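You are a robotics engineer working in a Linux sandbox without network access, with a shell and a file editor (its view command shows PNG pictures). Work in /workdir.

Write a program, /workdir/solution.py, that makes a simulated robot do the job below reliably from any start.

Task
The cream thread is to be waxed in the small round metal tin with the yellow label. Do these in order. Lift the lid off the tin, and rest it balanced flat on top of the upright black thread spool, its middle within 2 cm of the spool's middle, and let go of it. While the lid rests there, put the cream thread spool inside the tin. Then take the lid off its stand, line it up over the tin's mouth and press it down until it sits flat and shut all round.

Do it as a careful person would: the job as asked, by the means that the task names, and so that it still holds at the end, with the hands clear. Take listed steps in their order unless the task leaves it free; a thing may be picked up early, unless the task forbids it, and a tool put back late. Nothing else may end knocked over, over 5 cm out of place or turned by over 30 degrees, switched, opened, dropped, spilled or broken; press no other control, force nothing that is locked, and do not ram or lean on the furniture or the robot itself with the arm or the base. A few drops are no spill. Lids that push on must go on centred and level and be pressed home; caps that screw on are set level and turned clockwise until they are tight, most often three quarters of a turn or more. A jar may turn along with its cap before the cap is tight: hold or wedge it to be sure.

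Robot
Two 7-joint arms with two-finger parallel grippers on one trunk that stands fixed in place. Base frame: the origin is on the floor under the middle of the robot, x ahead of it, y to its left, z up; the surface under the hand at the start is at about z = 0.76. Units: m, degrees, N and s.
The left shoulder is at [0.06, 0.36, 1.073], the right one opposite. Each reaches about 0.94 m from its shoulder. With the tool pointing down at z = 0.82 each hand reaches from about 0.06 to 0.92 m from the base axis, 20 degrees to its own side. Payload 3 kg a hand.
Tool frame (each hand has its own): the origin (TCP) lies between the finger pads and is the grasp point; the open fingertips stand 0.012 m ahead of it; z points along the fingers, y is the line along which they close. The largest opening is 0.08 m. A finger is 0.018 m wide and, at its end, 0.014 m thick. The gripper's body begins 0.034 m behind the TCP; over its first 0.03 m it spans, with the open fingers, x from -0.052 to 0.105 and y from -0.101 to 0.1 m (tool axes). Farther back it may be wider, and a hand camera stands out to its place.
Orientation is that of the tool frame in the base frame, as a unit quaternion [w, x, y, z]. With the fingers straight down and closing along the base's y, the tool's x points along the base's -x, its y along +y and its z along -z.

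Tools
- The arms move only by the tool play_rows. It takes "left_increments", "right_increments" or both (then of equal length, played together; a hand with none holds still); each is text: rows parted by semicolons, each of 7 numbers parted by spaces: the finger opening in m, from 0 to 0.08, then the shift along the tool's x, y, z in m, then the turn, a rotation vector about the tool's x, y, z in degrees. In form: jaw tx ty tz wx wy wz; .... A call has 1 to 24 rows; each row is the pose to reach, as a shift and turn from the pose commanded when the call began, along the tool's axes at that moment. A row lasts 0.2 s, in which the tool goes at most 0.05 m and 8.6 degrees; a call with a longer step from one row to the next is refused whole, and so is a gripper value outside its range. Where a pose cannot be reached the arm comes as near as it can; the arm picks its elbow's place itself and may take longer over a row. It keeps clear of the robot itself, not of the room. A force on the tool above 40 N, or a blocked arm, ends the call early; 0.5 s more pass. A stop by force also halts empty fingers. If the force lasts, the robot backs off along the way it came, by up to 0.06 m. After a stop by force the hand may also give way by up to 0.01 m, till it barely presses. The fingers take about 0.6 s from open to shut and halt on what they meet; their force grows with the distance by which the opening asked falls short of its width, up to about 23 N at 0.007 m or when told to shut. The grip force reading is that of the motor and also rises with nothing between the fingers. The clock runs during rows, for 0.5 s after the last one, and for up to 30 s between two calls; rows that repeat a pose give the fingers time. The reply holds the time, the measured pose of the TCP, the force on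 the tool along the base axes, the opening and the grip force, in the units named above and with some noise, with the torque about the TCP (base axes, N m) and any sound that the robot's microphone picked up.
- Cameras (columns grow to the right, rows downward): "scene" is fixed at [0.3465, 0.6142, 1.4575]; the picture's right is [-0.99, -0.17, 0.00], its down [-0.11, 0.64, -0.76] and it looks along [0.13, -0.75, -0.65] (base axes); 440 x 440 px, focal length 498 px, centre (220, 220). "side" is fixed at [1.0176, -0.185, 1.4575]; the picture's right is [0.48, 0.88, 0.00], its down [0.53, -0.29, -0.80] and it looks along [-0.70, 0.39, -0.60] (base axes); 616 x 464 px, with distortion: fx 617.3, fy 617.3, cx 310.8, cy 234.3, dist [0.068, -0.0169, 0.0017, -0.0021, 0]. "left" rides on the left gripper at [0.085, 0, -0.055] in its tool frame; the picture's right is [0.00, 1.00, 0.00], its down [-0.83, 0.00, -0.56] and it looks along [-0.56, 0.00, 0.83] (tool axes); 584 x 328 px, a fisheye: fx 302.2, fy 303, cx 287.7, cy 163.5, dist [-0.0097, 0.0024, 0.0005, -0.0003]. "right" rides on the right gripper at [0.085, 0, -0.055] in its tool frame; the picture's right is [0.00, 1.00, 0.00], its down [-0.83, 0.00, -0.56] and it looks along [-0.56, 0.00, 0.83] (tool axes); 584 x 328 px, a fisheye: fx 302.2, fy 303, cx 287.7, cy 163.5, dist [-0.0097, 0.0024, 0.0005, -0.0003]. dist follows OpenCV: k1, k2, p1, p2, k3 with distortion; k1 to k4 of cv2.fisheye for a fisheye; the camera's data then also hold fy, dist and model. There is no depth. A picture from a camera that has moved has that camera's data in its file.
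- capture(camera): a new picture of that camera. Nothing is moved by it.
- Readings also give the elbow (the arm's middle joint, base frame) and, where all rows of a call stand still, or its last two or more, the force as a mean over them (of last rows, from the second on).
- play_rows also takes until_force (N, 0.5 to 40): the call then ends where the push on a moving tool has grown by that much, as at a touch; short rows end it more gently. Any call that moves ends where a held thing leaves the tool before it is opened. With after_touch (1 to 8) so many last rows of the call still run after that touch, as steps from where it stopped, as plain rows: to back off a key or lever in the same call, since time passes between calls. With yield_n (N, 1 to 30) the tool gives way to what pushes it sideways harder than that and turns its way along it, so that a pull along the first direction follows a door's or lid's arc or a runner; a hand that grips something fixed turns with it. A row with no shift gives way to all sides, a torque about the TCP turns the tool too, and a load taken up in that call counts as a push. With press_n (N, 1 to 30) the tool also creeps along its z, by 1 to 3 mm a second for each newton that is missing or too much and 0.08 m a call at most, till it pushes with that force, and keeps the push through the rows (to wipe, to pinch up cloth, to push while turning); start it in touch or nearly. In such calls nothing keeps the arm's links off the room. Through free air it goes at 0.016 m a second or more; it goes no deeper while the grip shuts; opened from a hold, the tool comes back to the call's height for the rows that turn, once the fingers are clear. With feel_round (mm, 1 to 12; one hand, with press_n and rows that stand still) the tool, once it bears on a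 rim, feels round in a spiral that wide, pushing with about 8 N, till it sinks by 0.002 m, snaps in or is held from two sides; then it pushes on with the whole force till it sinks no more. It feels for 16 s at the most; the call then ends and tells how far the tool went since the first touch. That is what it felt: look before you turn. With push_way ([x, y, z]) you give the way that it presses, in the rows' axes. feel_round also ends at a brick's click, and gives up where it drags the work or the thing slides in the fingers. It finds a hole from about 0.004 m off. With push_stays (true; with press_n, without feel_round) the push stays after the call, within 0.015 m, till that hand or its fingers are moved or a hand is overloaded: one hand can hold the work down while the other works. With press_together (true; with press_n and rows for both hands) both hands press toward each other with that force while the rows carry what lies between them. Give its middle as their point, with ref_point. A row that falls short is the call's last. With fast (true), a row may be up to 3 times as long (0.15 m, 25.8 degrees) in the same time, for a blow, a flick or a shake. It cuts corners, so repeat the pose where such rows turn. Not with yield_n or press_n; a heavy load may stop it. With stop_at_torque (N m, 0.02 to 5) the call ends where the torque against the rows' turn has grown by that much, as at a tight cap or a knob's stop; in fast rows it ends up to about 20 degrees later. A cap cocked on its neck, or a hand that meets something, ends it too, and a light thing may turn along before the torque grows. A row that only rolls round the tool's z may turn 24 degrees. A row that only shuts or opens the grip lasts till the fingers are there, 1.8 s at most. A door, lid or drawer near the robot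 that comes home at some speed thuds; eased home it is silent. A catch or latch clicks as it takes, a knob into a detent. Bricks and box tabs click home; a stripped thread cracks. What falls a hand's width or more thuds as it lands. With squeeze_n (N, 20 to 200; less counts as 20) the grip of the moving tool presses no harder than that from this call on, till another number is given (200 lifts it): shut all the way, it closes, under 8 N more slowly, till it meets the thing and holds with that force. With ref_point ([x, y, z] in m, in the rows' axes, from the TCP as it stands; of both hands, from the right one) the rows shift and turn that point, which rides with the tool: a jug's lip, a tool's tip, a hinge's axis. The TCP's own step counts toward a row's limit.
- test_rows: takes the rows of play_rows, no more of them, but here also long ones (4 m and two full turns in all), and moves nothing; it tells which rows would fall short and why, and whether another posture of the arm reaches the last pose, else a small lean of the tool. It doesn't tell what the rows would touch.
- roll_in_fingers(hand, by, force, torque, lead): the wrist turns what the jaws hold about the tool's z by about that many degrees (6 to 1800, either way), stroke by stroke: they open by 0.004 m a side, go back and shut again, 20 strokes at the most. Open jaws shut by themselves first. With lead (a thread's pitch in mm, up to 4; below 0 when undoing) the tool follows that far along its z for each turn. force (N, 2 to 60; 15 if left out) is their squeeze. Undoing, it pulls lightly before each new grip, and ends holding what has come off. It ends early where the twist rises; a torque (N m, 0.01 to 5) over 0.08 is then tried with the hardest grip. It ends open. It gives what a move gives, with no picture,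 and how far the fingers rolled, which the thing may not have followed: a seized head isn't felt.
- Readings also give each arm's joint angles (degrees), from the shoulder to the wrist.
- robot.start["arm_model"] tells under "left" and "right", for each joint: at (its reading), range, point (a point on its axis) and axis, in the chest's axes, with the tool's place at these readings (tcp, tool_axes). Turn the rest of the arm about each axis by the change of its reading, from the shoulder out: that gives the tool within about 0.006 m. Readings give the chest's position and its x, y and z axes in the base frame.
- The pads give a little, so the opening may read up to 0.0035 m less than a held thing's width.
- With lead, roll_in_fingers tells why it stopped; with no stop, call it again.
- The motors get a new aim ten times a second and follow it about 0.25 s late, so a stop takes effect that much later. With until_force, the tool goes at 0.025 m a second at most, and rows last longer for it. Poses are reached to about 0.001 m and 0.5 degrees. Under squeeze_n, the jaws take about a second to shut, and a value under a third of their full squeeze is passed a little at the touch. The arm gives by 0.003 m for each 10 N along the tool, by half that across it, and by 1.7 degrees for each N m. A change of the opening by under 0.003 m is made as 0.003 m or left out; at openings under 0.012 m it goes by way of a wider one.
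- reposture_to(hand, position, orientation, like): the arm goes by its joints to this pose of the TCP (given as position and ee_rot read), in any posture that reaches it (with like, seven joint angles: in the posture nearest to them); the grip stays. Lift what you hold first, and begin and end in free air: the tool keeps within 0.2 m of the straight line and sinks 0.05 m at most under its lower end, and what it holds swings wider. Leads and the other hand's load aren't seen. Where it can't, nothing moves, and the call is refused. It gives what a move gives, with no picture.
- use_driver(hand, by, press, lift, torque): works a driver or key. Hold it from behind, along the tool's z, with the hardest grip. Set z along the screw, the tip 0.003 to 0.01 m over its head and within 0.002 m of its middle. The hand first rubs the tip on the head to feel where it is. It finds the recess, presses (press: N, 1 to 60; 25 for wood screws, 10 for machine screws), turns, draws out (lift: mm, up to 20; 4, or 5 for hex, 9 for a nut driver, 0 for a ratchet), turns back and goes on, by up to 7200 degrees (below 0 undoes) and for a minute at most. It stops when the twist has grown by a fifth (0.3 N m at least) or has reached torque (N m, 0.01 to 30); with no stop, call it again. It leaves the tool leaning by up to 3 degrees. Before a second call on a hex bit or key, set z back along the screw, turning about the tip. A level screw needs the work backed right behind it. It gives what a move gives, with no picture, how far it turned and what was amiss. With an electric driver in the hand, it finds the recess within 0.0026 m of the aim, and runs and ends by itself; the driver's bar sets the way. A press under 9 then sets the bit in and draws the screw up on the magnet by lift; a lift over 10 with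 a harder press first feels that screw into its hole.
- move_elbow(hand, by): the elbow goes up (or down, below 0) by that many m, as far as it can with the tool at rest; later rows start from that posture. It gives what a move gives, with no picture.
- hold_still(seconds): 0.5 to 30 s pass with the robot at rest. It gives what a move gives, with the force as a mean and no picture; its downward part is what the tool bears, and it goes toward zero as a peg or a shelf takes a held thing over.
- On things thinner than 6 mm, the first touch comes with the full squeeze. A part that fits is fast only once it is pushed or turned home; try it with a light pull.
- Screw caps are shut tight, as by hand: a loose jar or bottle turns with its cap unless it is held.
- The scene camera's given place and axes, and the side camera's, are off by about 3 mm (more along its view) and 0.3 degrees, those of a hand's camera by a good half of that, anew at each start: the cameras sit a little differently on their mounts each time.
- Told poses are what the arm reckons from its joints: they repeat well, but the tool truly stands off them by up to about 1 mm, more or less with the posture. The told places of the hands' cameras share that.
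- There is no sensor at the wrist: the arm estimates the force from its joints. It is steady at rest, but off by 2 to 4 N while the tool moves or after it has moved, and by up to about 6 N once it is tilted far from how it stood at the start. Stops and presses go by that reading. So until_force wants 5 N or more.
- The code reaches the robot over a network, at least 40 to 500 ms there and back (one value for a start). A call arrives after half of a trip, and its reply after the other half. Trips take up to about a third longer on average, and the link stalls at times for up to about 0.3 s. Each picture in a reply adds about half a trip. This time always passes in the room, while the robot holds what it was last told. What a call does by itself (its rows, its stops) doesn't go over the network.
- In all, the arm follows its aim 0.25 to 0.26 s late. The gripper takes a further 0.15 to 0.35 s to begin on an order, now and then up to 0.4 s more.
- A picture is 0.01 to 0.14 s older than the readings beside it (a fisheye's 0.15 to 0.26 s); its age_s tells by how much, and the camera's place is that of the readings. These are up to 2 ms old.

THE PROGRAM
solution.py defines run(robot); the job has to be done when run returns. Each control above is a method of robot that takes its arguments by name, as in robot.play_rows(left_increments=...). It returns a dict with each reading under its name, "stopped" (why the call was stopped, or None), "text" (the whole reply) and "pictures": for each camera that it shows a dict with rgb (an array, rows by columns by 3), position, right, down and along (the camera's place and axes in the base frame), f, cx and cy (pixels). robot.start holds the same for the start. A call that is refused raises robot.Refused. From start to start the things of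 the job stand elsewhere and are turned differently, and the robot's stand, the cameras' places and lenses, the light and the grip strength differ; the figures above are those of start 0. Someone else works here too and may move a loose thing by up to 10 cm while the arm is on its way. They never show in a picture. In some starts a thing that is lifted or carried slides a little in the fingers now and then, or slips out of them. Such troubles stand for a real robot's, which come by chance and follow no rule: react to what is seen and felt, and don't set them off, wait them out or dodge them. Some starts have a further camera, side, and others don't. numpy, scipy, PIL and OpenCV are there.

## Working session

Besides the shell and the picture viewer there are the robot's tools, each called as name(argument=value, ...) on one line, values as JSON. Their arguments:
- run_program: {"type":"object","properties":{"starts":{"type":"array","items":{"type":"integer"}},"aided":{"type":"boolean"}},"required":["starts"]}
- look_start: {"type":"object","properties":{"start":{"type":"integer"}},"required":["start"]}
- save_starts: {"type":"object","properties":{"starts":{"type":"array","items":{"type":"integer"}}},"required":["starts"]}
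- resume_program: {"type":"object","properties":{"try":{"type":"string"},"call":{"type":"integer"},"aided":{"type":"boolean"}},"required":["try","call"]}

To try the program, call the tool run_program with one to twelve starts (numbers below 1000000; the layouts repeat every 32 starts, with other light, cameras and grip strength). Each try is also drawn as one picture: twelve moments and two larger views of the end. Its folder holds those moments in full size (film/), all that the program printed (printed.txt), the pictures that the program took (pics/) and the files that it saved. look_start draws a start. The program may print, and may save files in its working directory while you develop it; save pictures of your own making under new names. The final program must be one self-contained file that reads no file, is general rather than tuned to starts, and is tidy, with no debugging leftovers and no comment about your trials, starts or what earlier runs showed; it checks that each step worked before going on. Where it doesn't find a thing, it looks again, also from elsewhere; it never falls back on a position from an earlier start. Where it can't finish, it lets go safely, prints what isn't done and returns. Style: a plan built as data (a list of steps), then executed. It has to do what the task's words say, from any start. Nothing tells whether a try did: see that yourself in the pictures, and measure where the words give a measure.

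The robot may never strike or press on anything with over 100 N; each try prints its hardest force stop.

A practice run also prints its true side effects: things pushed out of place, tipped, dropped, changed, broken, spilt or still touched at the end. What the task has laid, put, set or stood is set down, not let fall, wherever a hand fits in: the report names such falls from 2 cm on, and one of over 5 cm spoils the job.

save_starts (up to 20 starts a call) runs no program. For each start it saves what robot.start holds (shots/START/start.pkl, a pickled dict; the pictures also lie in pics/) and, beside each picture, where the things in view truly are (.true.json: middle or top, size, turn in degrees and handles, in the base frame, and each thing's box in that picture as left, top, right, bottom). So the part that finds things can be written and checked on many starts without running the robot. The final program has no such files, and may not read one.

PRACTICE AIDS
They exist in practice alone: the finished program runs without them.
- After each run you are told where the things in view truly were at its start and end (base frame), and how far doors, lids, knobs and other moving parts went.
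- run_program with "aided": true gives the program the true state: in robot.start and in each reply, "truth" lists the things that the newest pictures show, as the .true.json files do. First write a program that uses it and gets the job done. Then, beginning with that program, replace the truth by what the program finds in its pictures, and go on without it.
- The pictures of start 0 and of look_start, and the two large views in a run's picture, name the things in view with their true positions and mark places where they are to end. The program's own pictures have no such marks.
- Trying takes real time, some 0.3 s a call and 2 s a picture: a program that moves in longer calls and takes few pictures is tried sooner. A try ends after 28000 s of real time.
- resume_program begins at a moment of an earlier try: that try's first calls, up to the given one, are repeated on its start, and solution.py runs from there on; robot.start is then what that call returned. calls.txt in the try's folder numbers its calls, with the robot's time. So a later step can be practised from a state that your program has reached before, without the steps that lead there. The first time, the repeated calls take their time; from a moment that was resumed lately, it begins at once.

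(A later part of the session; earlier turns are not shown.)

```bash
cd /workdir && cat src/e_job.py
```

```text
# ---------------------------------------------------------------- the job

class Job:
    """What is known of the things, and the steps that work on them."""

    def __init__(self, robot):
        self.link = Link(robot)
        self.hands = [Hand(self.link, name) for name in HANDS]
        self.places = {}                # the middle of each thing's top, by name
        self.table = TABLE
        self.spool_axis = 0.0           # the heading of the cream spool, if it lies on its side
        self.gauger = None              # the hand that felt the height of the shut lid

    @property
    def lid_fast(self):
        """The lid pops as it leaves its seat and snaps as it takes again."""
        return self.link.sounds[-1:] != ['pop']

    # ------------------------------------------------------------ looking

    def observe(self, hand):
        """Takes a picture with the hand's camera and notes the things that stand in it."""
        view = hand.look()
        seen = find_things(view, self.table, self.lid_fast)
        if hand.load:
            seen.pop(hand.load.name, None)
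            if hand.load.name == 'lid':
                self.follow_lid(hand, view)
        elif 'cream' not in seen and 'cream' not in self.places:
            lying = find_lying_spool(view, self.table)
            if lying:
                seen['cream'], self.spool_axis = lying[0] + SPOOL_R * UP, lying[1]
        if 'lid' in seen and seen['lid'][2] > self.table + TIN_H:
            seen['tin'] = at(seen['lid'], self.table + TIN_H)
        self.places.update(seen)

    def follow_lid(self, hand, view):
        """Notes where the lid sits in the fingers, if the view shows it."""
        tcp = hand.read('position')
        top = tcp + hand.rot @ hand.load.offset
        dot = find_dot(view, top[2])
        if dot is not None and np.linalg.norm(dot - top) < 0.02:
            hand.load = hand.load._replace(offset=hand.rot.T @ (dot - tcp))

    def outlooks(self):
        """Poses for a search: above where the hands are, then along lanes over the whole bench."""
        for hand in self.hands:
            if hand.aim and not hand.parked:
                yield [(hand, at(hand.position + back * hand.rot[:, 0], SWEEP_Z), hand.rot) for back in (0.0, 0.12)]
        for lane, hand in itertools.product(SWEEP_LANES, self.hands):
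            yield [(hand, np.array([x, hand.side * lane, SWEEP_Z]), orientation(0, lean)) for x, lean in SWEEP_STATIONS]

    def look_for(self, *names):
        """Searches with the hand cameras till the named things are seen. Returns those that are not."""
        for outlooks in self.outlooks():
            if all(name in self.places for name in names):
                break
            for hand, position, rot in outlooks:
                q = hand.arm.posture(position, rot)
                if q is not None:
                    self.take_turn(hand).travel(position, rot, q, jaw=0.0)
                    self.observe(hand)
        return [name for name in names if name not in self.places]

    def search(self, *names):
        missing = self.look_for(*names)
        if missing:
            raise Setback(f'not found: {", ".join(missing)}')

    def sight(self, hand, name, within=0.02):
        """Where the thing is now; it is a setback if it is not about where it was."""
        before, home = self.places.pop(name), hand.position
        self.observe(hand)
        for aside in (0.02, -0.02):
            if name not in self.places:
                hand.go(home + aside * hand.rot[:, 1] + 0.02 * UP, slack=0.03)
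                self.observe(hand)
                hand.go(home)
        if name not in self.places:
            raise Setback(f'the {name} is no longer where it was')
        if np.linalg.norm(self.places[name] - before) > within:
            raise Setback(f'the {name} has moved')
        return self.places[name]

    def calibrate(self, hand, name):
        """Measures how the camera sits on the hand, from several views of one thing."""
        rot, place, sightings = hand.rot, self.places[name], []
        for roll, above, angle in ((0, 0.01, 46), (-40, 0.04, 40), (-40, 0.09, 22), (40, 0.09, 22), (40, 0.02, 44)):
            turned = rot @ Rotation.from_euler('z', roll, degrees=True).as_matrix()
            position = look_pose(place, turned, self.carry_height(turned) + above, angle)
            q = hand.arm.solve(position, turned, hand.joints)
            if q is not None and hand.arm.slack(q) > 3:
                hand.go(position, turned)
                view = hand.look()
                point = find_things(view, self.table, self.lid_fast).get(name)
                if point is not None and np.linalg.norm(point - place) < 0.008:
                    sightings.append((view, point))
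        hand.go(at(place, max(hand.position[2], self.carry_height(rot) + 0.02)), rot)
        if len(sightings) >= 3:
            hand.mount = fit_mount(sightings)

    def lid_is_on(self, name):
        lid, stand = self.places['lid'], self.places[name]
        return distance(lid, stand) < (TIN_R if name == 'tin' else SPOOL_R) and abs(lid[2] - stand[2] - 0.004) < 0.012

    # ------------------------------------------------------------ choosing how to reach

    def room(self, position, rot, jaw, ignoring):
        """How far the hand in this pose keeps from the things, and its body from the bench."""
        radii = {'tin': TIN_R, 'lid': LID_R}
        obstacles = [Cylinder(place[:2], radii.get(name, SPOOL_R), place[2])
                     for name, place in self.places.items() if name not in ignoring]
        points = hand_points(position, rot, jaw)
        return min(clearance(points, obstacles), points[:len(HAND_BODY), 2].min() - self.table)

    def carry_height(self, rot):
        """The TCP's height at which the whole hand passes over the tin."""
        return self.table + SHUT_H + 0.014 - hand_points(np.zeros(3), rot, OPEN)[:, 2].min()

    def stance(self, hand, lean, stop, before):
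        """The best orientation for a grip at this stop; it follows on from the stance before, if there is one."""
        options = []
        for azimuth in range(-165, 181, 15):
            rot = orientation(azimuth, lean)
            position = pinch_pose(stop.xy, stop.tip_z, rot)
            room = self.room(position, rot, stop.jaw, stop.ignoring)
            turn = 0 if before is None else angle_between(before.rot, rot)
            if room > 0.003 and turn < 100 and skew(azimuth, stop.axis) < 35:
                cost = (1500 * max(0.0, 0.015 - room) + 0.08 * abs(azimuth) + 0.03 * turn + hand.doubt(position, rot)
                        + 0.04 * skew(azimuth, stop.axis) ** 2)
                options.append((cost, position, rot))
        for cost, position, rot in sorted(options, key=lambda option: option[0]):
            q = hand.arm.posture(position, rot) if before is None else hand.arm.solve(position, rot, before.q)
            if q is None or hand.arm.slack(q) < 8:
                continue
            over = [look_pose(at(stop.xy, stop.tip_z), rot, height, 22) for height in (stop.tip_z + 0.08, TRAVEL_Z)]
            if all(hand.arm.solve(place, rot, q) is not None for place in (*over, at(position, stop.tip_z + 0.1))):
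                return Stance(cost + hand.arm.strain(q), rot, q)
        return None

    def reach(self, *stops, favourite=None):
        """The hand and its stance at each stop, with one lean for all so that a carried thing stays level."""
        options = []
        for lean, hand in itertools.product(LEANS, self.hands):
            if any(cost < lean for cost, _, _ in options):
                break
            stances = []
            for stop in stops:
                stances.append(self.stance(hand, lean, stop, stances[-1] if stances else None))
                if stances[-1] is None:
                    break
            else:
                cost = np.mean([stance.cost for stance in stances]) + lean + 4 * (hand.mount is None)
                options.append((cost + 30 * (favourite not in (None, hand)), hand, stances))
        if not options:
            raise Setback('neither hand can reach there')
        return min(options, key=lambda option: option[0])[1:]

    def take_turn(self, hand):
        """Parks the other hand, so that this one has the bench to itself."""
        for other in self.hands:
            if other is not hand:
                other.park()
        return hand

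    def approach(self, hand, stance, name, jaw):
        """Comes over a thing, looking from high up and again from close by. Returns its place."""
        self.take_turn(hand).travel(look_pose(self.places[name], stance.rot, TRAVEL_Z, 22), stance.rot, stance.q, jaw)
        place = self.sight(hand, name, 0.03)
        if hand.mount is None and self.gauger:
            self.calibrate(hand, name)
        hand.go(look_pose(place, stance.rot, max(self.carry_height(stance.rot), place[2] + 0.06), 38))
        return self.sight(hand, name)

    def descend(self, hand, stop, above):
        """Brings the fingertips straight down to this far above the stop, if there is still room for the hand."""
        goal = pinch_pose(stop.xy, stop.tip_z, hand.rot)
        if self.room(goal, hand.rot, stop.jaw, stop.ignoring) < 0.001:
            raise Setback('something has come in the way')
        hand.go(at(goal, hand.position[2]))
        hand.way_out = (above + 0.03) * UP
        hand.go(goal + above * UP, pace=0.005, until_force=10)

    def pick_up(self, hand, name, height):
        """Lifts the thing that the fingers have closed on."""
        offset = hand.rot.T @ (self.places.pop(name) - hand.read('position')) * [1, 0, 1]
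        hand.load, hand.way_out = Load(name, hand.gap, hand.position, height, hand.rot, offset), np.zeros(3)
        hand.go(at(hand.position, height))

    # ------------------------------------------------------------ opening the tin

    def top_stop(self):
        return Stop(self.places['lid'], self.table + SHUT_H, 0.0, ('lid', 'tin'))

    def over_lid(self):
        """Brings a hand with shut fingers over the lid, the one that gauged it if that can be."""
        self.search('lid', 'tin')
        hand, (stance,) = self.reach(self.top_stop(), favourite=self.gauger)
        return hand, self.approach(hand, stance, 'lid', 0.0)

    def gauge_tin(self):
        """Feels the height of the shut lid: the measure for all grips, and for the lid when it is back."""
        self.search('lid', 'tin', 'black', 'cream')
        hand, _ = self.over_lid()
        self.descend(hand, self.top_stop(), 0.015)
        height = hand.touch(0.03)
        hand.let_go()
        if height is None:
            raise Setback('the fingers did not meet the lid')
        self.table, self.gauger = height - SHUT_H, hand

    def hold_poses(self, azimuth):
        """The poses of the hand that holds the tin from one side and of the one that pinches its lid."""
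        tin, pull_rot = self.places['tin'], orientation(azimuth + 180, 42)
        return ((at(tin - 0.008 * heading(azimuth), self.table + 0.061), orientation(azimuth, 63, camera_ahead=True)),
                (pinch_pose(tin, self.table + TIN_H, pull_rot), pull_rot))

    def hold_room(self, azimuth):
        (hold, hold_rot), pull = self.hold_poses(azimuth)
        way_in = [(hold - back * heading(azimuth), hold_rot) for back in (0.0, 0.025, 0.05)]
        return min(self.room(*pose, OPEN, ('tin', 'lid')) for pose in (*way_in, pull))

    def hold_plan(self):
        """Which hand holds the tin, toward which azimuth, and the postures of both arms."""
        options = []
        for (holder, puller), azimuth in itertools.product((self.hands, self.hands[::-1]), range(-135, 136, 15)):
            room, (hold, pull) = self.hold_room(azimuth), self.hold_poses(azimuth)
            hold_q = holder.arm.posture(*hold) if room > 0.003 else None
            pull_q = puller.arm.posture(*pull) if hold_q is not None else None
            if pull_q is None:
                continue
            holding, pulling = holder.arm.balls(hold_q), puller.arm.balls(pull_q)
            space = min(between(holding, pulling), between(holding, puller.arm.balls(puller.parking[2])) - 0.05,
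                        *(clearance(centres, [POLE], radii) for centres, radii in (holding, pulling)))
            if space > 0.02:
                cost = (holder.arm.strain(hold_q) + puller.arm.strain(pull_q) + holder.doubt(*hold) + puller.doubt(*pull)
                        + 300 * max(0.0, 0.08 - space) + 1500 * max(0.0, 0.012 - room)
                        + 30 * max(0.0, 0.2 - heading(azimuth)[0]))
                options.append((cost, holder, puller, azimuth, hold_q, pull_q))
        if not options:
            raise Setback('there is no room to hold the tin')
        return min(options, key=lambda option: option[0])[1:]

    def loosen_lid(self):
        """One hand holds the tin down while the other pulls the lid out of its seat and leaves it lying on it."""
        _, lid = self.over_lid()
        holder, puller, azimuth, hold_q, pull_q = self.hold_plan()
        (hold, hold_rot), (_, pull_rot) = self.hold_poses(azimuth)
        toward = heading(azimuth)

        self.take_turn(holder).travel(at(hold - 0.05 * toward, TRAVEL_Z + 0.01), hold_rot, hold_q, OPEN)
        self.sight(holder, 'lid')
        holder.go(hold - 0.05 * toward + 0.05 * UP)
        self.sight(holder, 'lid', 0.012)
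        if self.hold_room(azimuth) < 0:
            raise Setback('something has come in the way')
        holder.go(hold - 0.045 * toward, until_force=10)
        self.sight(holder, 'lid', 0.012)
        holder.way_out = -0.05 * toward
        holder.go(hold, pace=0.005, until_force=10)
        if not 0.068 < holder.set_jaw(0.0, squeeze_n=200) < 0.075:
            raise Setback('the tin is not in the grip')

        over = pinch_pose(lid, self.table + SHUT_H + 0.008, pull_rot)
        puller.travel(at(over + 0.09 * toward, TRAVEL_Z + 0.01), pull_rot, pull_q, 0.045)
        puller.way_out = 0.07 * toward + 0.07 * UP
        puller.go(over + 0.015 * (toward + UP))
        puller.go(over)
        self.pull_lid(puller, lid)
        for hand in (puller, holder):
            hand.let_go()
            hand.park()
        if self.lid_fast:
            raise Setback('the lid did not come loose')

    def pull_lid(self, hand, lid):
        """Feels for the lid's top, pinches its rim and pulls till it pops."""
        top = hand.touch(0.014)
        if top is None:
            raise Setback('the fingers did not meet the lid')
        hand.go(hand.position + 0.005 * UP)
        hand.set_jaw(OPEN)
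        seat = pinch_pose(lid, top - 0.0038, hand.rot)
        hand.land(seat)
        hand.set_jaw(0.0, squeeze_n=200)
        for lift in (0.007, 0.015):
            if self.lid_fast and hand.gap > 0.06:
                hand.move(seat + lift * UP, pace=0.0015, dwell=2)
        if hand.gap > 0.06:
            hand.move(seat + 0.004 * UP, pace=0.004)
        hand.set_jaw(OPEN)
        hand.go(hand.position + 0.012 * UP)

    # ------------------------------------------------------------ moving the lid

    def lid_stop(self, stand):
        """Where the fingertips are when they hold the lid on the tin or on the black spool."""
        height = {'tin': LOOSE_H - 0.005, 'black': SPOOL_H + LID_H - LID_GRIP}[stand]
        return Stop(self.places[stand], self.table + height, OPEN, ('lid', stand))

    def outlook(self, hand, name, rot):
        """The TCP's place from which the camera sees the thing while the lid hangs beside it, over the bench."""
        over = look_pose(self.places[name], rot, self.carry_height(rot) + 0.01, 26)
        aside = {'tin': 0.072, 'black': 0.05}[name] * rot[:, 1]
        return min(over - aside, over + aside, key=lambda place: distance(place, hand.position))

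    def take_lid(self, target):
        """Grips the lid where it lies and lifts it. Returns the hand and its stance for the target."""
        self.search('lid', 'tin', 'black')
        stand = next((name for name in ('tin', 'black') if self.lid_is_on(name)), None)
        if stand == 'tin' and self.lid_fast:
            self.loosen_lid()
        lid = self.places['lid']
        stop = self.lid_stop(stand) if stand else Stop(lid, max(self.table, lid[2] - LID_GRIP), OPEN, ('lid',))
        hand, (taking, laying) = self.reach(stop._replace(xy=lid), self.lid_stop(target))
        lid, tip_z = self.approach(hand, taking, 'lid', OPEN), stop.tip_z
        self.descend(hand, stop._replace(xy=lid), 0.012)
        if tip_z < self.table + 0.005:
            tip_z = (hand.touch(0.018) or tip_z) + 0.0003
        for higher in (0.0, 0.0008, 0.0016):
            hand.land(pinch_pose(lid, tip_z + higher, hand.rot))
            if hand.set_jaw(0.0, squeeze_n=20) < 0.0703 or stand != 'tin':
                break
            hand.set_jaw(OPEN)
        if not 0.064 < hand.gap < 0.0706:
            raise Setback('the lid is not in the grip')
        self.pick_up(hand, 'lid', self.carry_height(hand.rot))
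        if stand == 'tin':
            hand.go(self.outlook(hand, 'tin', hand.rot))
            self.sight(hand, 'tin')     # it must not have come up with the lid
        return hand, laying

    def rest_lid(self):
        """Lays the lid flat on the black spool."""
        hand, laying = self.take_lid('black')
        hand.go(self.outlook(hand, 'black', laying.rot), laying.rot)
        top = self.sight(hand, 'black', 0.03) + LID_H * UP
        rest = top - hand.rot @ hand.load.offset
        hand.go(at(rest, self.carry_height(hand.rot)))
        hand.go(rest + 0.008 * UP, pace=0.005, until_force=10)
        touched = hand.touch(0.014)
        hand.check_hold()
        if touched is None:
            raise Setback('the lid did not come down on the black spool')
        hand.load, hand.way_out = None, 0.03 * UP
        hand.go(hand.position + 0.001 * UP)
        hand.let_go()
        self.places['lid'] = top
        hand.go(look_pose(top, hand.rot, self.carry_height(hand.rot) + 0.02, 38))
        self.sight(hand, 'lid', 0.009)

    def lay_lid(self):
        """Lays the lid on the tin's mouth, centred and without pressing it."""
        hand, laying = self.take_lid('tin')
        outlook = self.outlook(hand, 'tin', laying.rot)
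        hand.go(outlook, laying.rot)
        top = at(self.sight(hand, 'tin', 0.03), self.table + LOOSE_H)
        rest = top + 0.002 * UP - hand.rot @ hand.load.offset
        rest[2] += max(0.0, self.table + TIN_H + 0.002 - tip_height(rest, hand.rot))
        hand.go(at(rest, self.carry_height(hand.rot)))
        hand.land(rest, sideways=0.0007)
        hand.load, hand.way_out = None, 0.02 * UP
        hand.let_go()
        self.places['lid'] = top
        hand.go(outlook)
        if distance(self.sight(hand, 'lid'), top) > 0.0022:
            raise Setback('the lid lies off centre')

    def press_lid(self):
        """Drives the lid home with a firm push in its middle, and feels that it sits as low as it did all round."""
        hand, lid = self.over_lid()
        if not self.lid_is_on('tin'):
            raise Setback('the lid is not on the tin', back_to=Job.lay_lid)
        shut = self.table + SHUT_H
        give = 0.003 + 0.018 * distance(lid, hand.arm.base) ** 2     # the arm is softer the farther it reaches
        self.descend(hand, self.top_stop(), 0.012)
        for depth in (give, 1.5 * give):
            if not self.lid_fast:
                hand.move(pinch_pose(lid, shut - depth, hand.rot), pace=(0.012 + depth) / 2, dwell=3)
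                hand.go(pinch_pose(lid, shut + 0.012, hand.rot), dwell=2)
        if not self.lid_fast:
            raise Setback('the lid did not snap shut', back_to=Job.lay_lid)
        heights = []
        for azimuth in (0, 120, 240):
            hand.go(pinch_pose(lid + 0.02 * heading(azimuth), shut + 0.005, hand.rot))
            heights.append(hand.touch(0.009))
            hand.go(at(hand.position, hand.position[2] + 0.006))
        if None in heights or max(heights) > shut + 0.0008:
            raise Setback('the lid has caught without going home', back_to=Job.lay_lid)

    # ------------------------------------------------------------ the cream spool

    def mouth_stop(self):
        return Stop(self.places['tin'], self.table + TIN_H - MOUTH_DEPTH, 0.031, ('tin',))

    def spool_stop(self):
        """Where the fingertips are when they hold the cream spool: by its top, or across it if it lies."""
        spool = self.places['cream']
        if spool[2] > self.table + 0.035:
            return Stop(spool, spool[2] - 0.009, 0.052, ('cream',))
        return Stop(spool, self.table + 0.009, 0.052, ('cream',), self.spool_axis)

    def lower_spool(self):
        """Takes the cream spool, lowers it as far into the tin as the fingers go, and frees it there."""
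        hand, (taking, lowering) = self.reach(self.spool_stop(), self.mouth_stop())
        self.approach(hand, taking, 'cream', 0.052)
        stop = self.spool_stop()
        if skew(bearing(hand.rot[:, 0]), stop.axis) > 40:
            raise Setback('the cream spool lies another way than it seemed')
        self.descend(hand, stop, 0.0)
        if not 0.012 < hand.set_jaw(0.0, squeeze_n=20) < 0.031:
            raise Setback('the cream spool is not in the grip')
        height = hand.position[2] + TIN_H + 0.015
        self.pick_up(hand, 'cream', height)
        hand.go(look_pose(self.places['tin'], lowering.rot, height, 27), lowering.rot)
        self.sight(hand, 'tin', 0.03)
        self.descend(hand, self.mouth_stop(), MOUTH_DEPTH + 0.002)
        hand.move(hand.position - (MOUTH_DEPTH + 0.002) * UP, pace=0.003, until_force=7)
        hand.check_hold()
        if tip_height(hand.position, hand.rot) > self.table + TIN_H - 0.003:
            raise Setback('the cream spool does not go into the tin')
        hand.set_jaw(0.031)
        if hand.set_jaw(0.0) > 0.005:
            hand.set_jaw(0.034)
            hand.go(hand.position + 0.012 * UP, pace=0.004)
            if hand.set_jaw(0.0) > 0.005:
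                raise Setback('the cream spool has stayed between the fingers')
        hand.load = None
        self.leave_tin(hand)

    def feel_for_spool(self):
        """Feels whether the cream spool, which is nowhere to be seen, lies under the wax already."""
        hand, (stance,) = self.reach(self.mouth_stop())
        self.approach(hand, stance, 'tin', 0.0)
        self.descend(hand, self.mouth_stop(), MOUTH_DEPTH)
        felt = hand.touch(TIN_H - 0.021)
        self.leave_tin(hand)
        if felt is None:
            raise Setback('the cream spool is neither on the bench nor in the tin')

    def leave_tin(self, hand):
        hand.way_out = np.zeros(3)
        hand.go(at(hand.position, self.carry_height(hand.rot)), pace=0.02)

    def load_tin(self):
        """Puts the cream spool in the open tin while the lid rests on the black spool."""
        self.search('tin', 'black', 'lid')
        if not self.lid_is_on('black'):
            raise Setback('the lid is not on the black spool', back_to=Job.rest_lid)
        if self.look_for('cream'):
            self.feel_for_spool()
        else:
            self.lower_spool()

    # ------------------------------------------------------------ ending

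    def let_go(self):
        for hand in sorted(self.hands, key=lambda hand: -hand.position[2]):
            with contextlib.suppress(Setback):
                hand.let_go()

    def recover(self):
        """After a setback: lets go safely, and takes against the poses that led to it."""
        for hand in self.hands:
            if hand.aim and not hand.parked:
                hand.doubts.append(hand.aim)
        self.let_go()

    def clear_hands(self):
        self.let_go()
        for hand in sorted(self.hands, key=lambda hand: -hand.position[2]):
            hand.park()


Step = namedtuple('Step', 'name action')

PLAN = [
    Step('find and gauge the tin', Job.gauge_tin),
    Step('pull the lid loose', Job.loosen_lid),
    Step('rest the lid on the black spool', Job.rest_lid),
    Step('put the cream spool in the tin', Job.load_tin),
    Step('lay the lid on the tin', Job.lay_lid),
    Step('press the lid shut', Job.press_lid),
    Step('take the hands away', Job.clear_hands),
]
TRIES = 6


def run(robot):
    job, setbacks, index = Job(robot), Counter(), 0
    while index < len(PLAN):
        step = PLAN[index]
        try:
            step.action(job)
            print(f'done: {step.name}')
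            index += 1
        except Setback as setback:
            print(f'{step.name}: {setback}')
            job.recover()
            setbacks[step] += 1
            index = [planned.action for planned in PLAN].index(setback.back_to or step.action)
            if setbacks[step] >= TRIES:
                print('not done: ' + '; '.join(planned.name for planned in PLAN[index:]))
                with contextlib.suppress(Setback):
                    job.clear_hands()
                return
```

```bash
cd /workdir && cat src/b_arm.py src/d0_view.py src/d_see.py; cat dbuild.sh
```

```text
# ---------------------------------------------------------------- arm geometry

def box_points(*spans):
    axes = [np.linspace(low, high, 2 + int((high - low) / 0.012)) for low, high in spans]
    return np.array(list(itertools.product(*axes)))


HAND_BODY = np.vstack([box_points((-0.032, 0.032), (-0.1, 0.1), (-0.1, -0.036)),
                       box_points((-0.052, -0.032), (-0.02, 0.02), (-0.075, -0.036)),
                       box_points((0.032, 0.105), (-0.016, 0.016), (-0.08, -0.04))])


def hand_points(position, rot, jaw):
    """Points that outline the gripper with its fingers and camera."""
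    fingers = [(x, side * (jaw / 2 + share * thick), z) for side in (-1, 1) for share in (0, 0.5, 1)
               for x in (-FINGER_HALF, FINGER_HALF)
               for z, thick in ((TIP, 0.014), (0.0, 0.016), (-0.012, 0.021), (-0.024, 0.026))]
    return position + np.vstack([HAND_BODY, fingers]) @ rot.T


def clearance(points, cylinders, radii=0.0):
    """The least distance from the points (or balls) to upright cylinders; below zero if they overlap."""
    least = 1.0
    for xy, radius, top in cylinders:
        beside = np.hypot(*(points[:, :2] - xy).T) - radius
        above = points[:, 2] - top
        gap = np.where((beside > 0) & (above > 0), np.hypot(beside, above), np.maximum(beside, above))
        least = min(least, float(np.min(gap - radii)))
    return least


class Arm:
    """Kinematics and rough shape of one arm, from the robot's own model."""

    EASY = np.radians([0, 0, 0, 115, 0, 60, -45])
    STARTS = ((0, 0, 0), (0, -60, -70), (0, 60, 70), (0, -60, 70), (0, 60, -70), (60, 40, 0), (-60, -40, 0))
    MOST_BENT = np.radians(161)     # an elbow bent further brings the wrist up against the upper arm

    def __init__(self, start, name):
        model, chest = start['arm_model'][name], np.array(start['chest position'])
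        self.zero, self.limits = np.radians(model['at']), np.radians(model['range'])
        self.limits[3, 1] = min(self.limits[3, 1], self.MOST_BENT)
        self.points, self.tcp = np.array(model['point']) + chest, np.array(model['tcp']) + chest
        self.axes = np.array(model['axis']) / np.linalg.norm(model['axis'], axis=1)[:, None]
        self.rot = Rotation.from_matrix(np.array(model['tool_axes']).T).as_matrix()
        self.base = self.points[0]

    def forward(self, q):
        rot, shift, points, axes = np.eye(3), np.zeros(3), [], []
        turns = Rotation.from_rotvec(self.axes * (q - self.zero)[:, None]).as_matrix()
        for point, axis, turn in zip(self.points, self.axes, turns):
            points.append(rot @ point + shift)
            axes.append(rot @ axis)
            shift, rot = shift + rot @ (point - turn @ point), rot @ turn
        return rot @ self.tcp + shift, rot @ self.rot, np.array(points), np.array(axes)

    def solve(self, position, rot, q):
        """Joint angles near q that give the pose, or None."""
        middle, half = self.limits.mean(1), np.diff(self.limits).ravel() / 2
        for k in range(40):
            tcp, now, points, axes = self.forward(q)
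            error = np.r_[position - tcp, 0.3 * Rotation.from_matrix(rot @ now.T).as_rotvec()]
            if k > 8 and np.linalg.norm(error) < 3e-4:
                return q
            jacobian = np.vstack([np.cross(axes, tcp - points).T, 0.3 * axes.T])
            inverse = jacobian.T @ np.linalg.inv(jacobian @ jacobian.T + 1e-4 * np.eye(6))
            ease = -0.3 * ((q - middle) / half) ** 5 * (k < 30)
            step = inverse @ error + (np.eye(7) - inverse @ jacobian) @ ease
            q = np.clip(q + step * min(1.0, 0.5 / (np.abs(step).max() + 1e-9)), *self.limits.T)
        return None

    def slack(self, q):
        """Degrees to the nearest joint limit; a nearly straight elbow counts as a limit."""
        return np.degrees(min(np.min(q - self.limits[:, 0]), np.min(self.limits[:, 1] - q), q[3] - 0.6))

    def strain(self, q):
        return 0.03 * np.degrees(np.abs(q - self.EASY)[[0, 1, 2, 4, 6]]).sum() + max(0.0, 25 - self.slack(q))

    def posture(self, position, rot):
        """The easiest posture that reaches the pose with the elbow up, or None."""
        wrist = position - 0.207 * rot[:, 2] - self.base
        if np.linalg.norm(wrist) > 0.81:
            return None
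        turn = self.axes[0, 2] * bearing(wrist)
        seeds = [self.EASY + np.radians([turn - elbow, -abs(elbow) / 2, elbow, 0, swing, 0, roll])
                 for elbow, swing, roll in self.STARTS]
        found = [self.solve(position, rot, seed) for seed in seeds]
        found = [q for q in found if q is not None and self.slack(q) > 5 and self.forward(q)[2][3, 2] > 1.05]
        return min(found, key=self.strain, default=None)

    def balls(self, q):
        """Centres and radii of balls that cover the arm from the shoulder to the gripper's flange."""
        tcp, rot, points, axes = self.forward(q)
        shoulder, elbow, wrist, plate = points[1], points[3], points[4], points[4] + 0.08 * axes[5]
        links = [(shoulder, elbow, 0.09), (elbow, wrist, 0.075), ((elbow + wrist) / 2 + 0.06 * axes[5], plate, 0.055),
                 (tcp - 0.13 * rot[:, 2], tcp - 0.25 * rot[:, 2], 0.055)]
        centres = np.vstack([np.linspace(a, b, 6) for a, b, _ in links])
        return centres, np.repeat([radius for _, _, radius in links], 6)


def between(balls, others):
    gaps = np.linalg.norm(balls[0][:, None] - others[0][None], axis=2)
    return float(np.min(gaps - balls[1][:, None] - others[1][None]))



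# ---------------------------------------------------------------- seeing

# Tones are weights on the logarithms of red, green and blue; their differences hold in any light.
WARMTH, YELLOW, LIGHT = np.array([[1, 0, -1], [-1, 2, -1], [1 / 3, 1 / 3, 1 / 3]], np.float32)
SPOKES = np.array([heading(degrees) for degrees in range(0, 360, 6)])
GRID = 0.0015
MOUNT_DOUBT = np.repeat([0.002, 0.003], 3)


class View:
    """A picture from a hand camera, with the geometry to read it in the base frame."""

    def __init__(self, picture, mount):
        self.image = cv2.GaussianBlur(np.float32(picture['rgb']), (0, 0), 0.6) + 3
        self.wood = np.log(np.median(self.image.reshape(-1, 3), axis=0))
        self.focal, self.middle = np.array([picture['f'], picture['fy']]), np.array([picture['cx'], picture['cy']])
        self.dist = picture['dist']
        self.told = np.array(picture['position']), np.array([picture[key] for key in ('right', 'down', 'along')]).T
        self.remount(np.zeros(6) if mount is None else mount)

    def remount(self, mount):
        """Corrects the told place of the camera by a shift and a turn, both in its own axes."""
        position, axes = self.told
        self.position, self.axes = position + axes @ mount[:3], axes @ Rotation.from_rotvec(mount[3:]).as_matrix()

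    def project(self, points):
        local = (points - self.position) @ self.axes
        off_axis = np.hypot(local[..., 0], local[..., 1]) + 1e-9
        angle = np.arctan2(off_axis, local[..., 2])
        bent = angle * np.polyval([*self.dist[::-1], 1], angle ** 2)
        return local[..., :2] * (bent / off_axis)[..., None] * self.focal + self.middle

    def on_level(self, points, z):
        """Where the lines of sight through the points meet the level z."""
        sights = points - self.position
        return self.position + sights * (z - self.position[2]) / sights[..., 2:]

    def slant(self, point):
        """The angle of the line of sight to the point from straight down."""
        return np.degrees(np.arctan2(distance(point, self.position), self.position[2] - point[2]))

    def blur(self, point):
        """How far an edge that is seen at this point may be off."""
        return 0.0003 + 0.003 * np.linalg.norm(point - self.position)

    def shows(self, points, above_fingers=False):
        height, width = self.image.shape[:2]
        last_row = self.middle[1] + 0.27 * self.focal[1] if above_fingers else height - 1
        pixels = self.project(points)
        return np.all((pixels >= 0) & (pixels <= [width - 1, last_row]), axis=-1)

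    def colours(self, points):
        """The logarithms of the colours seen toward a table of points; the wood's outside the picture."""
        pixels = np.float32(self.project(points))
        return np.log(cv2.remap(self.image, pixels, None, cv2.INTER_LINEAR, borderValue=np.exp(self.wood).tolist()))

    def colour(self, points):
        return np.median(self.colours(points).reshape(-1, 3), axis=0)

    def chart(self, z):
        """The bench at the level z as if seen from straight above: a grid of points and their colours."""
        reach = np.clip(2 * (self.position[2] - z), 0.16, 0.5)
        spans = [np.arange(max(low, middle - reach), min(high, middle + reach), GRID)
                 for (low, high), middle in zip(BENCH, self.position)]
        points = np.stack(np.meshgrid(*spans, [z], indexing='ij'), axis=-1)[:, :, 0]
        return points, self.colours(points)

    def edge(self, centre, radius, reach, tone, step):
        """A point on each spoke of a round edge near this radius, and whether the tone falls by `step` there."""
        width, pitch = 8, max(0.0002, 0.0008 * np.linalg.norm(centre - self.position))
        count = int(reach / pitch) + width
        points = ring(centre, radius - count * pitch, radius + count * pitch, 2 * count + 1)
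        kernel = np.sign(np.arange(width, -width - 1, -1))[None] * np.hanning(2 * width + 3)[1:-1]
        colours, kernel = self.colours(points), 2 * kernel / np.abs(kernel).sum()
        fall = cv2.filter2D(colours @ tone, -1, kernel)[:, width:-width]
        change = np.linalg.norm(cv2.filter2D(np.exp(colours), -1, kernel), axis=2)[:, width:-width]
        strongest = np.argmax(change * (fall > 0.6 * fall.max(1, keepdims=True)), axis=1)
        found = points[np.arange(len(points)), strongest + width]
        return found, (fall.max(1) > step) & self.shows(found)


def ring(centre, inner, outer, steps=5):
    return centre + SPOKES[:, None] * np.linspace(inner, outer, steps)[None, :, None]


def around(chart, inner, outer):
    """The mean of a chart over a ring around each of its points."""
    offsets = GRID * np.arange(-int(outer / GRID), int(outer / GRID) + 1)
    radii = np.hypot(*np.meshgrid(offsets, offsets))
    kernel = np.float32((radii >= inner) & (radii <= outer))
    return cv2.filter2D(np.float32(chart), -1, kernel / kernel.sum())


def peaks(view, points, score, least, count):
    """The best few local peaks of a score over a chart."""
    found = (score > least) & (score == cv2.dilate(score, np.ones((15, 15))))
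    ranked = points[found][np.argsort(-score[found])]
    return [point for point in ranked if view.slant(point) < 72][:count]


def fit_circle(points, radii, centre, slack, stiffness=1e-5):
    """Centre and scale of the circles of these radii that most points lie on, and how many points do."""
    def misses(guess):
        return np.r_[np.hypot(*(points[:, :2] - guess[:2]).T) - guess[2] * radii, 0.0]

    def cost(guess):
        return np.r_[np.arctan(misses(guess) / width) * width, stiffness * (guess[2] - 1)]

    guess = np.r_[centre[:2], 1.0]
    for width in (4 * slack, slack):
        guess = least_squares(cost, guess, x_scale=[0.001, 0.001, 0.05]).x
    return at(guess, centre[2]), guess[2], np.sum(np.abs(misses(guess)[:-1]) < slack)


def measure_dot(view, centre):
    """The middle of the lid's yellow dot near this point, its height told by its size; or None."""
    for reach in (0.006, 0.005, 0.002):
        points, sharp = view.edge(centre, DOT_R, reach, WARMTH + YELLOW, 0.15)
        centre, scale, count = fit_circle(points[sharp], DOT_R, centre, view.blur(centre))
        if not 0.5 < scale < 2:
            return None
        centre = view.position + (centre - view.position) / scale
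    contrast = view.colour(ring(centre, 0, 0.007)) - view.colours(ring(centre, 0.014, 0.028))
    least, usual, most = np.percentile(contrast @ WARMTH, [8, 50, 92])
    yellow = np.median(contrast @ YELLOW)
    if np.linalg.norm(centre - view.position) < 0.26:   # close by, the shape is proof enough even in glare
        return centre if count >= 44 and usual > 0.2 and 0.1 < yellow < 0.8 else None
    return centre if count >= 44 and least > 0.2 and most - least < 0.6 and 0.25 < yellow < 0.8 else None


def measure_mouth(view, centre):
    """The middle of the open tin's mouth near this point, from its near lip and its far rim; or None."""
    near = SPOKES @ heading(bearing(view.position - centre))
    for reach in (0.005, 0.003, 0.0015):
        lip, on_lip = view.edge(centre + LIP_Z * UP, LIP_R, reach, WARMTH, 0.12)
        rim, on_rim = view.edge(centre + RIM_Z * UP, RIM_R, reach, -WARMTH, 0.08)
        lip, rim = lip[on_lip & (near > -0.1)], rim[on_rim & (near < 0.4)]
        radii = np.repeat([LIP_R, RIM_R], [len(lip), len(rim)])
        centre, _, count = fit_circle(np.vstack([lip, rim]), radii, centre, view.blur(centre), stiffness=0.3)
    wax = view.colour(ring(centre, 0.012, 0.024)) - view.colour(ring(centre, 0.031, 0.035))
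    return centre if count >= 36 and wax @ WARMTH > 0.25 and wax @ YELLOW > 0.18 else None


def measure_spool(view, centre):
    """The name and the middle of the top of an upright spool near this point; or None."""
    pale = (view.wood - view.colour(ring(centre, 0.006, 0.011))) @ WARMTH > 0.25
    for reach in (0.004, 0.002) if pale else ():
        points, sharp = view.edge(centre, SPOOL_R, reach, LIGHT - WARMTH, 0.12)
        centre, scale, count = fit_circle(points[sharp], SPOOL_R, centre, view.blur(centre))
    if pale and (count < 44 or not 0.92 < scale < 1.12):
        return None
    toward, top = bearing(view.position - centre), ring(centre, 0.006, 0.011)
    side = np.array([[centre + 0.011 * heading(toward + turn) - depth * UP for turn in range(-24, 25, 12)]
                     for depth in np.linspace(0.018, 0.027, 5)])
    flange = view.colour(top)
    thread = view.colour(side) - flange
    hole = np.percentile((view.colours(ring(centre, 0, 0.002)) - flange) @ LIGHT, 20)
    if hole > -0.25 or not 15 < view.slant(centre) < MOST_SLANT or not view.shows(side, True).all():
        return None
    depth = thread @ LIGHT + 0.5 * hole
    if not pale:
        even = np.ptp(np.percentile(view.colours(top) @ LIGHT, [5, 95])) < 0.4
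        return ('brown', centre) if even and depth < -1.5 and thread @ LIGHT < -0.8 else None
    if depth < -2.12:
        return 'black', centre
    return ('cream', centre) if thread @ YELLOW > 0.02 else None


def measure_lying_spool(view, centre):
    """The middle and the heading of a pale spool that lies on its side near this point, by its outline; or None."""
    rims = np.vstack([SPOOL_R * SPOKES[::2] + end * SPOOL_H / 2 * UP for end in (-1, 1)])

    def misses(guess):
        solid = at(guess, centre[2]) + Rotation.from_euler('ZY', [guess[2], 90], degrees=True).apply(rims)
        normals = Rotation.from_euler('z', guess[2], degrees=True).apply(SPOKES).T
        outline = np.max(view.on_level(solid, centre[2]) @ normals, axis=0)
        return np.arctan(np.max(points @ normals - outline, axis=1) / slack)

    slack, guesses = 0.001 + view.blur(centre), [np.r_[centre[:2], yaw] for yaw in (0, 60, 120)]
    for _ in range(2):
        points, sharp = view.edge(centre, 0.026, 0.015, -WARMTH, 0.15)
        points = points[sharp]
        if len(points) < 40:
            return None
        fits = [least_squares(misses, guess, x_scale=[0.001, 0.001, 5], max_nfev=25) for guess in guesses]
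        fit = min(fits, key=lambda fit: fit.cost)
        centre, guesses = at(fit.x, centre[2]), [fit.x]
    thread = view.colours(ring(centre, 0, 0.008)) - view.colour(ring(centre, 0.032, 0.04))
    if np.sum(np.abs(fit.fun) < np.pi / 4) < 44 or np.percentile(thread @ LIGHT, 20) < 0.25:
        return None
    return (centre, fit.x[2]) if view.shows(ring(centre, 0.03, 0.03, 1), above_fingers=True).all() else None


def find_lying_spool(view, table):
    points, colours = view.chart(table + SPOOL_R)
    score = np.minimum(*(around(tone, 0, 0.013) - around(tone, 0.029, 0.037)
                         for tone in (colours @ -WARMTH, colours @ LIGHT / 2)))
    spools = (measure_lying_spool(view, point) for point in peaks(view, points, score, 0.15, 8))
    return next(filter(None, spools), None)


def find_spools(view, table):
    points, colours = view.chart(table + SPOOL_H)
    light, warmth = colours @ LIGHT, np.minimum(colours @ WARMTH, view.wood @ WARMTH)
    flange = around(light, 0.005, 0.011)
    uneven = np.sqrt(np.maximum(around(light ** 2, 0.005, 0.011) - flange ** 2, 0))
    holed = np.minimum(flange - around(light, 0, 0.002), 0.6) - 2 * uneven
    pale = np.maximum(around(warmth, 0.017, 0.022) - around(warmth, 0.005, 0.011), 0)
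    spools = filter(None, [measure_spool(view, point) for point in peaks(view, points, holed + pale, 0.15, 8)])
    return dict(sorted(spools, key=lambda spool: -distance(spool[1], view.position)))


def find_dot(view, level):
    """The middle of the lid's top, if the lid lies at about this level or somewhat lower; or None."""
    points, colours = view.chart(level)
    waxy = colours @ (WARMTH + YELLOW)
    score = around(waxy, 0, 0.007) - around(waxy, 0.015, 0.023)
    dots = (measure_dot(view, point) for point in peaks(view, points, score, 0.3, 5))
    return next((dot for dot in dots if dot is not None), None)


def find_mouth(view, table):
    points, colours = view.chart(table + TIN_H)
    waxy = colours @ (WARMTH + YELLOW)
    score = around(waxy, 0.012, 0.025) - around(waxy, 0.031, 0.036)
    mouths = (measure_mouth(view, point) for point in peaks(view, points, score, 0.3, 3))
    return next((mouth for mouth in mouths if mouth is not None), None)


def find_things(view, table, lid_fast):
    """The middles of the tops of the job's things that stand in the view, by name."""
    def plain(point):
        return point is not None and view.slant(point) < MOST_SLANT and view.shows(point, above_fingers=True)

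    things = find_spools(view, table)
    dot, mouth = find_dot(view, table + SPOOL_H + 0.01), find_mouth(view, table)
    if plain(dot):
        levels = table + np.array([LID_H, SPOOL_H + LID_H, SHUT_H if lid_fast else LOOSE_H])
        level = min(levels, key=lambda z: abs(z - dot[2]))
        if abs(dot[2] - level) < 0.015:
            things['lid'] = view.on_level(dot, level)
    if plain(mouth):
        things['tin'] = mouth
    return things


def fit_mount(sightings):
    """The correction of the camera's place that makes the sightings (view, point) of one thing agree."""
    sights = [(point - view.position) @ view.axes for view, point in sightings]
    level = sightings[0][1][2]

    def misses(mount):
        points = []
        for (view, _), sight in zip(sightings, sights):
            view.remount(mount)
            points.append(view.on_level(view.position + view.axes @ sight, level))
        return np.r_[(points - np.mean(points, axis=0)).ravel() / 0.0003, mount / MOUNT_DOUBT]

    return least_squares(misses, np.zeros(6), loss='soft_l1', f_scale=2, x_scale=MOUNT_DOUBT).x
cat src/a_head.py src/b_arm.py src/c_hand.py src/d0_view.py ${1:-src/d_see.py} src/e_job.py dev/logger.py $2 > solution.py
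```

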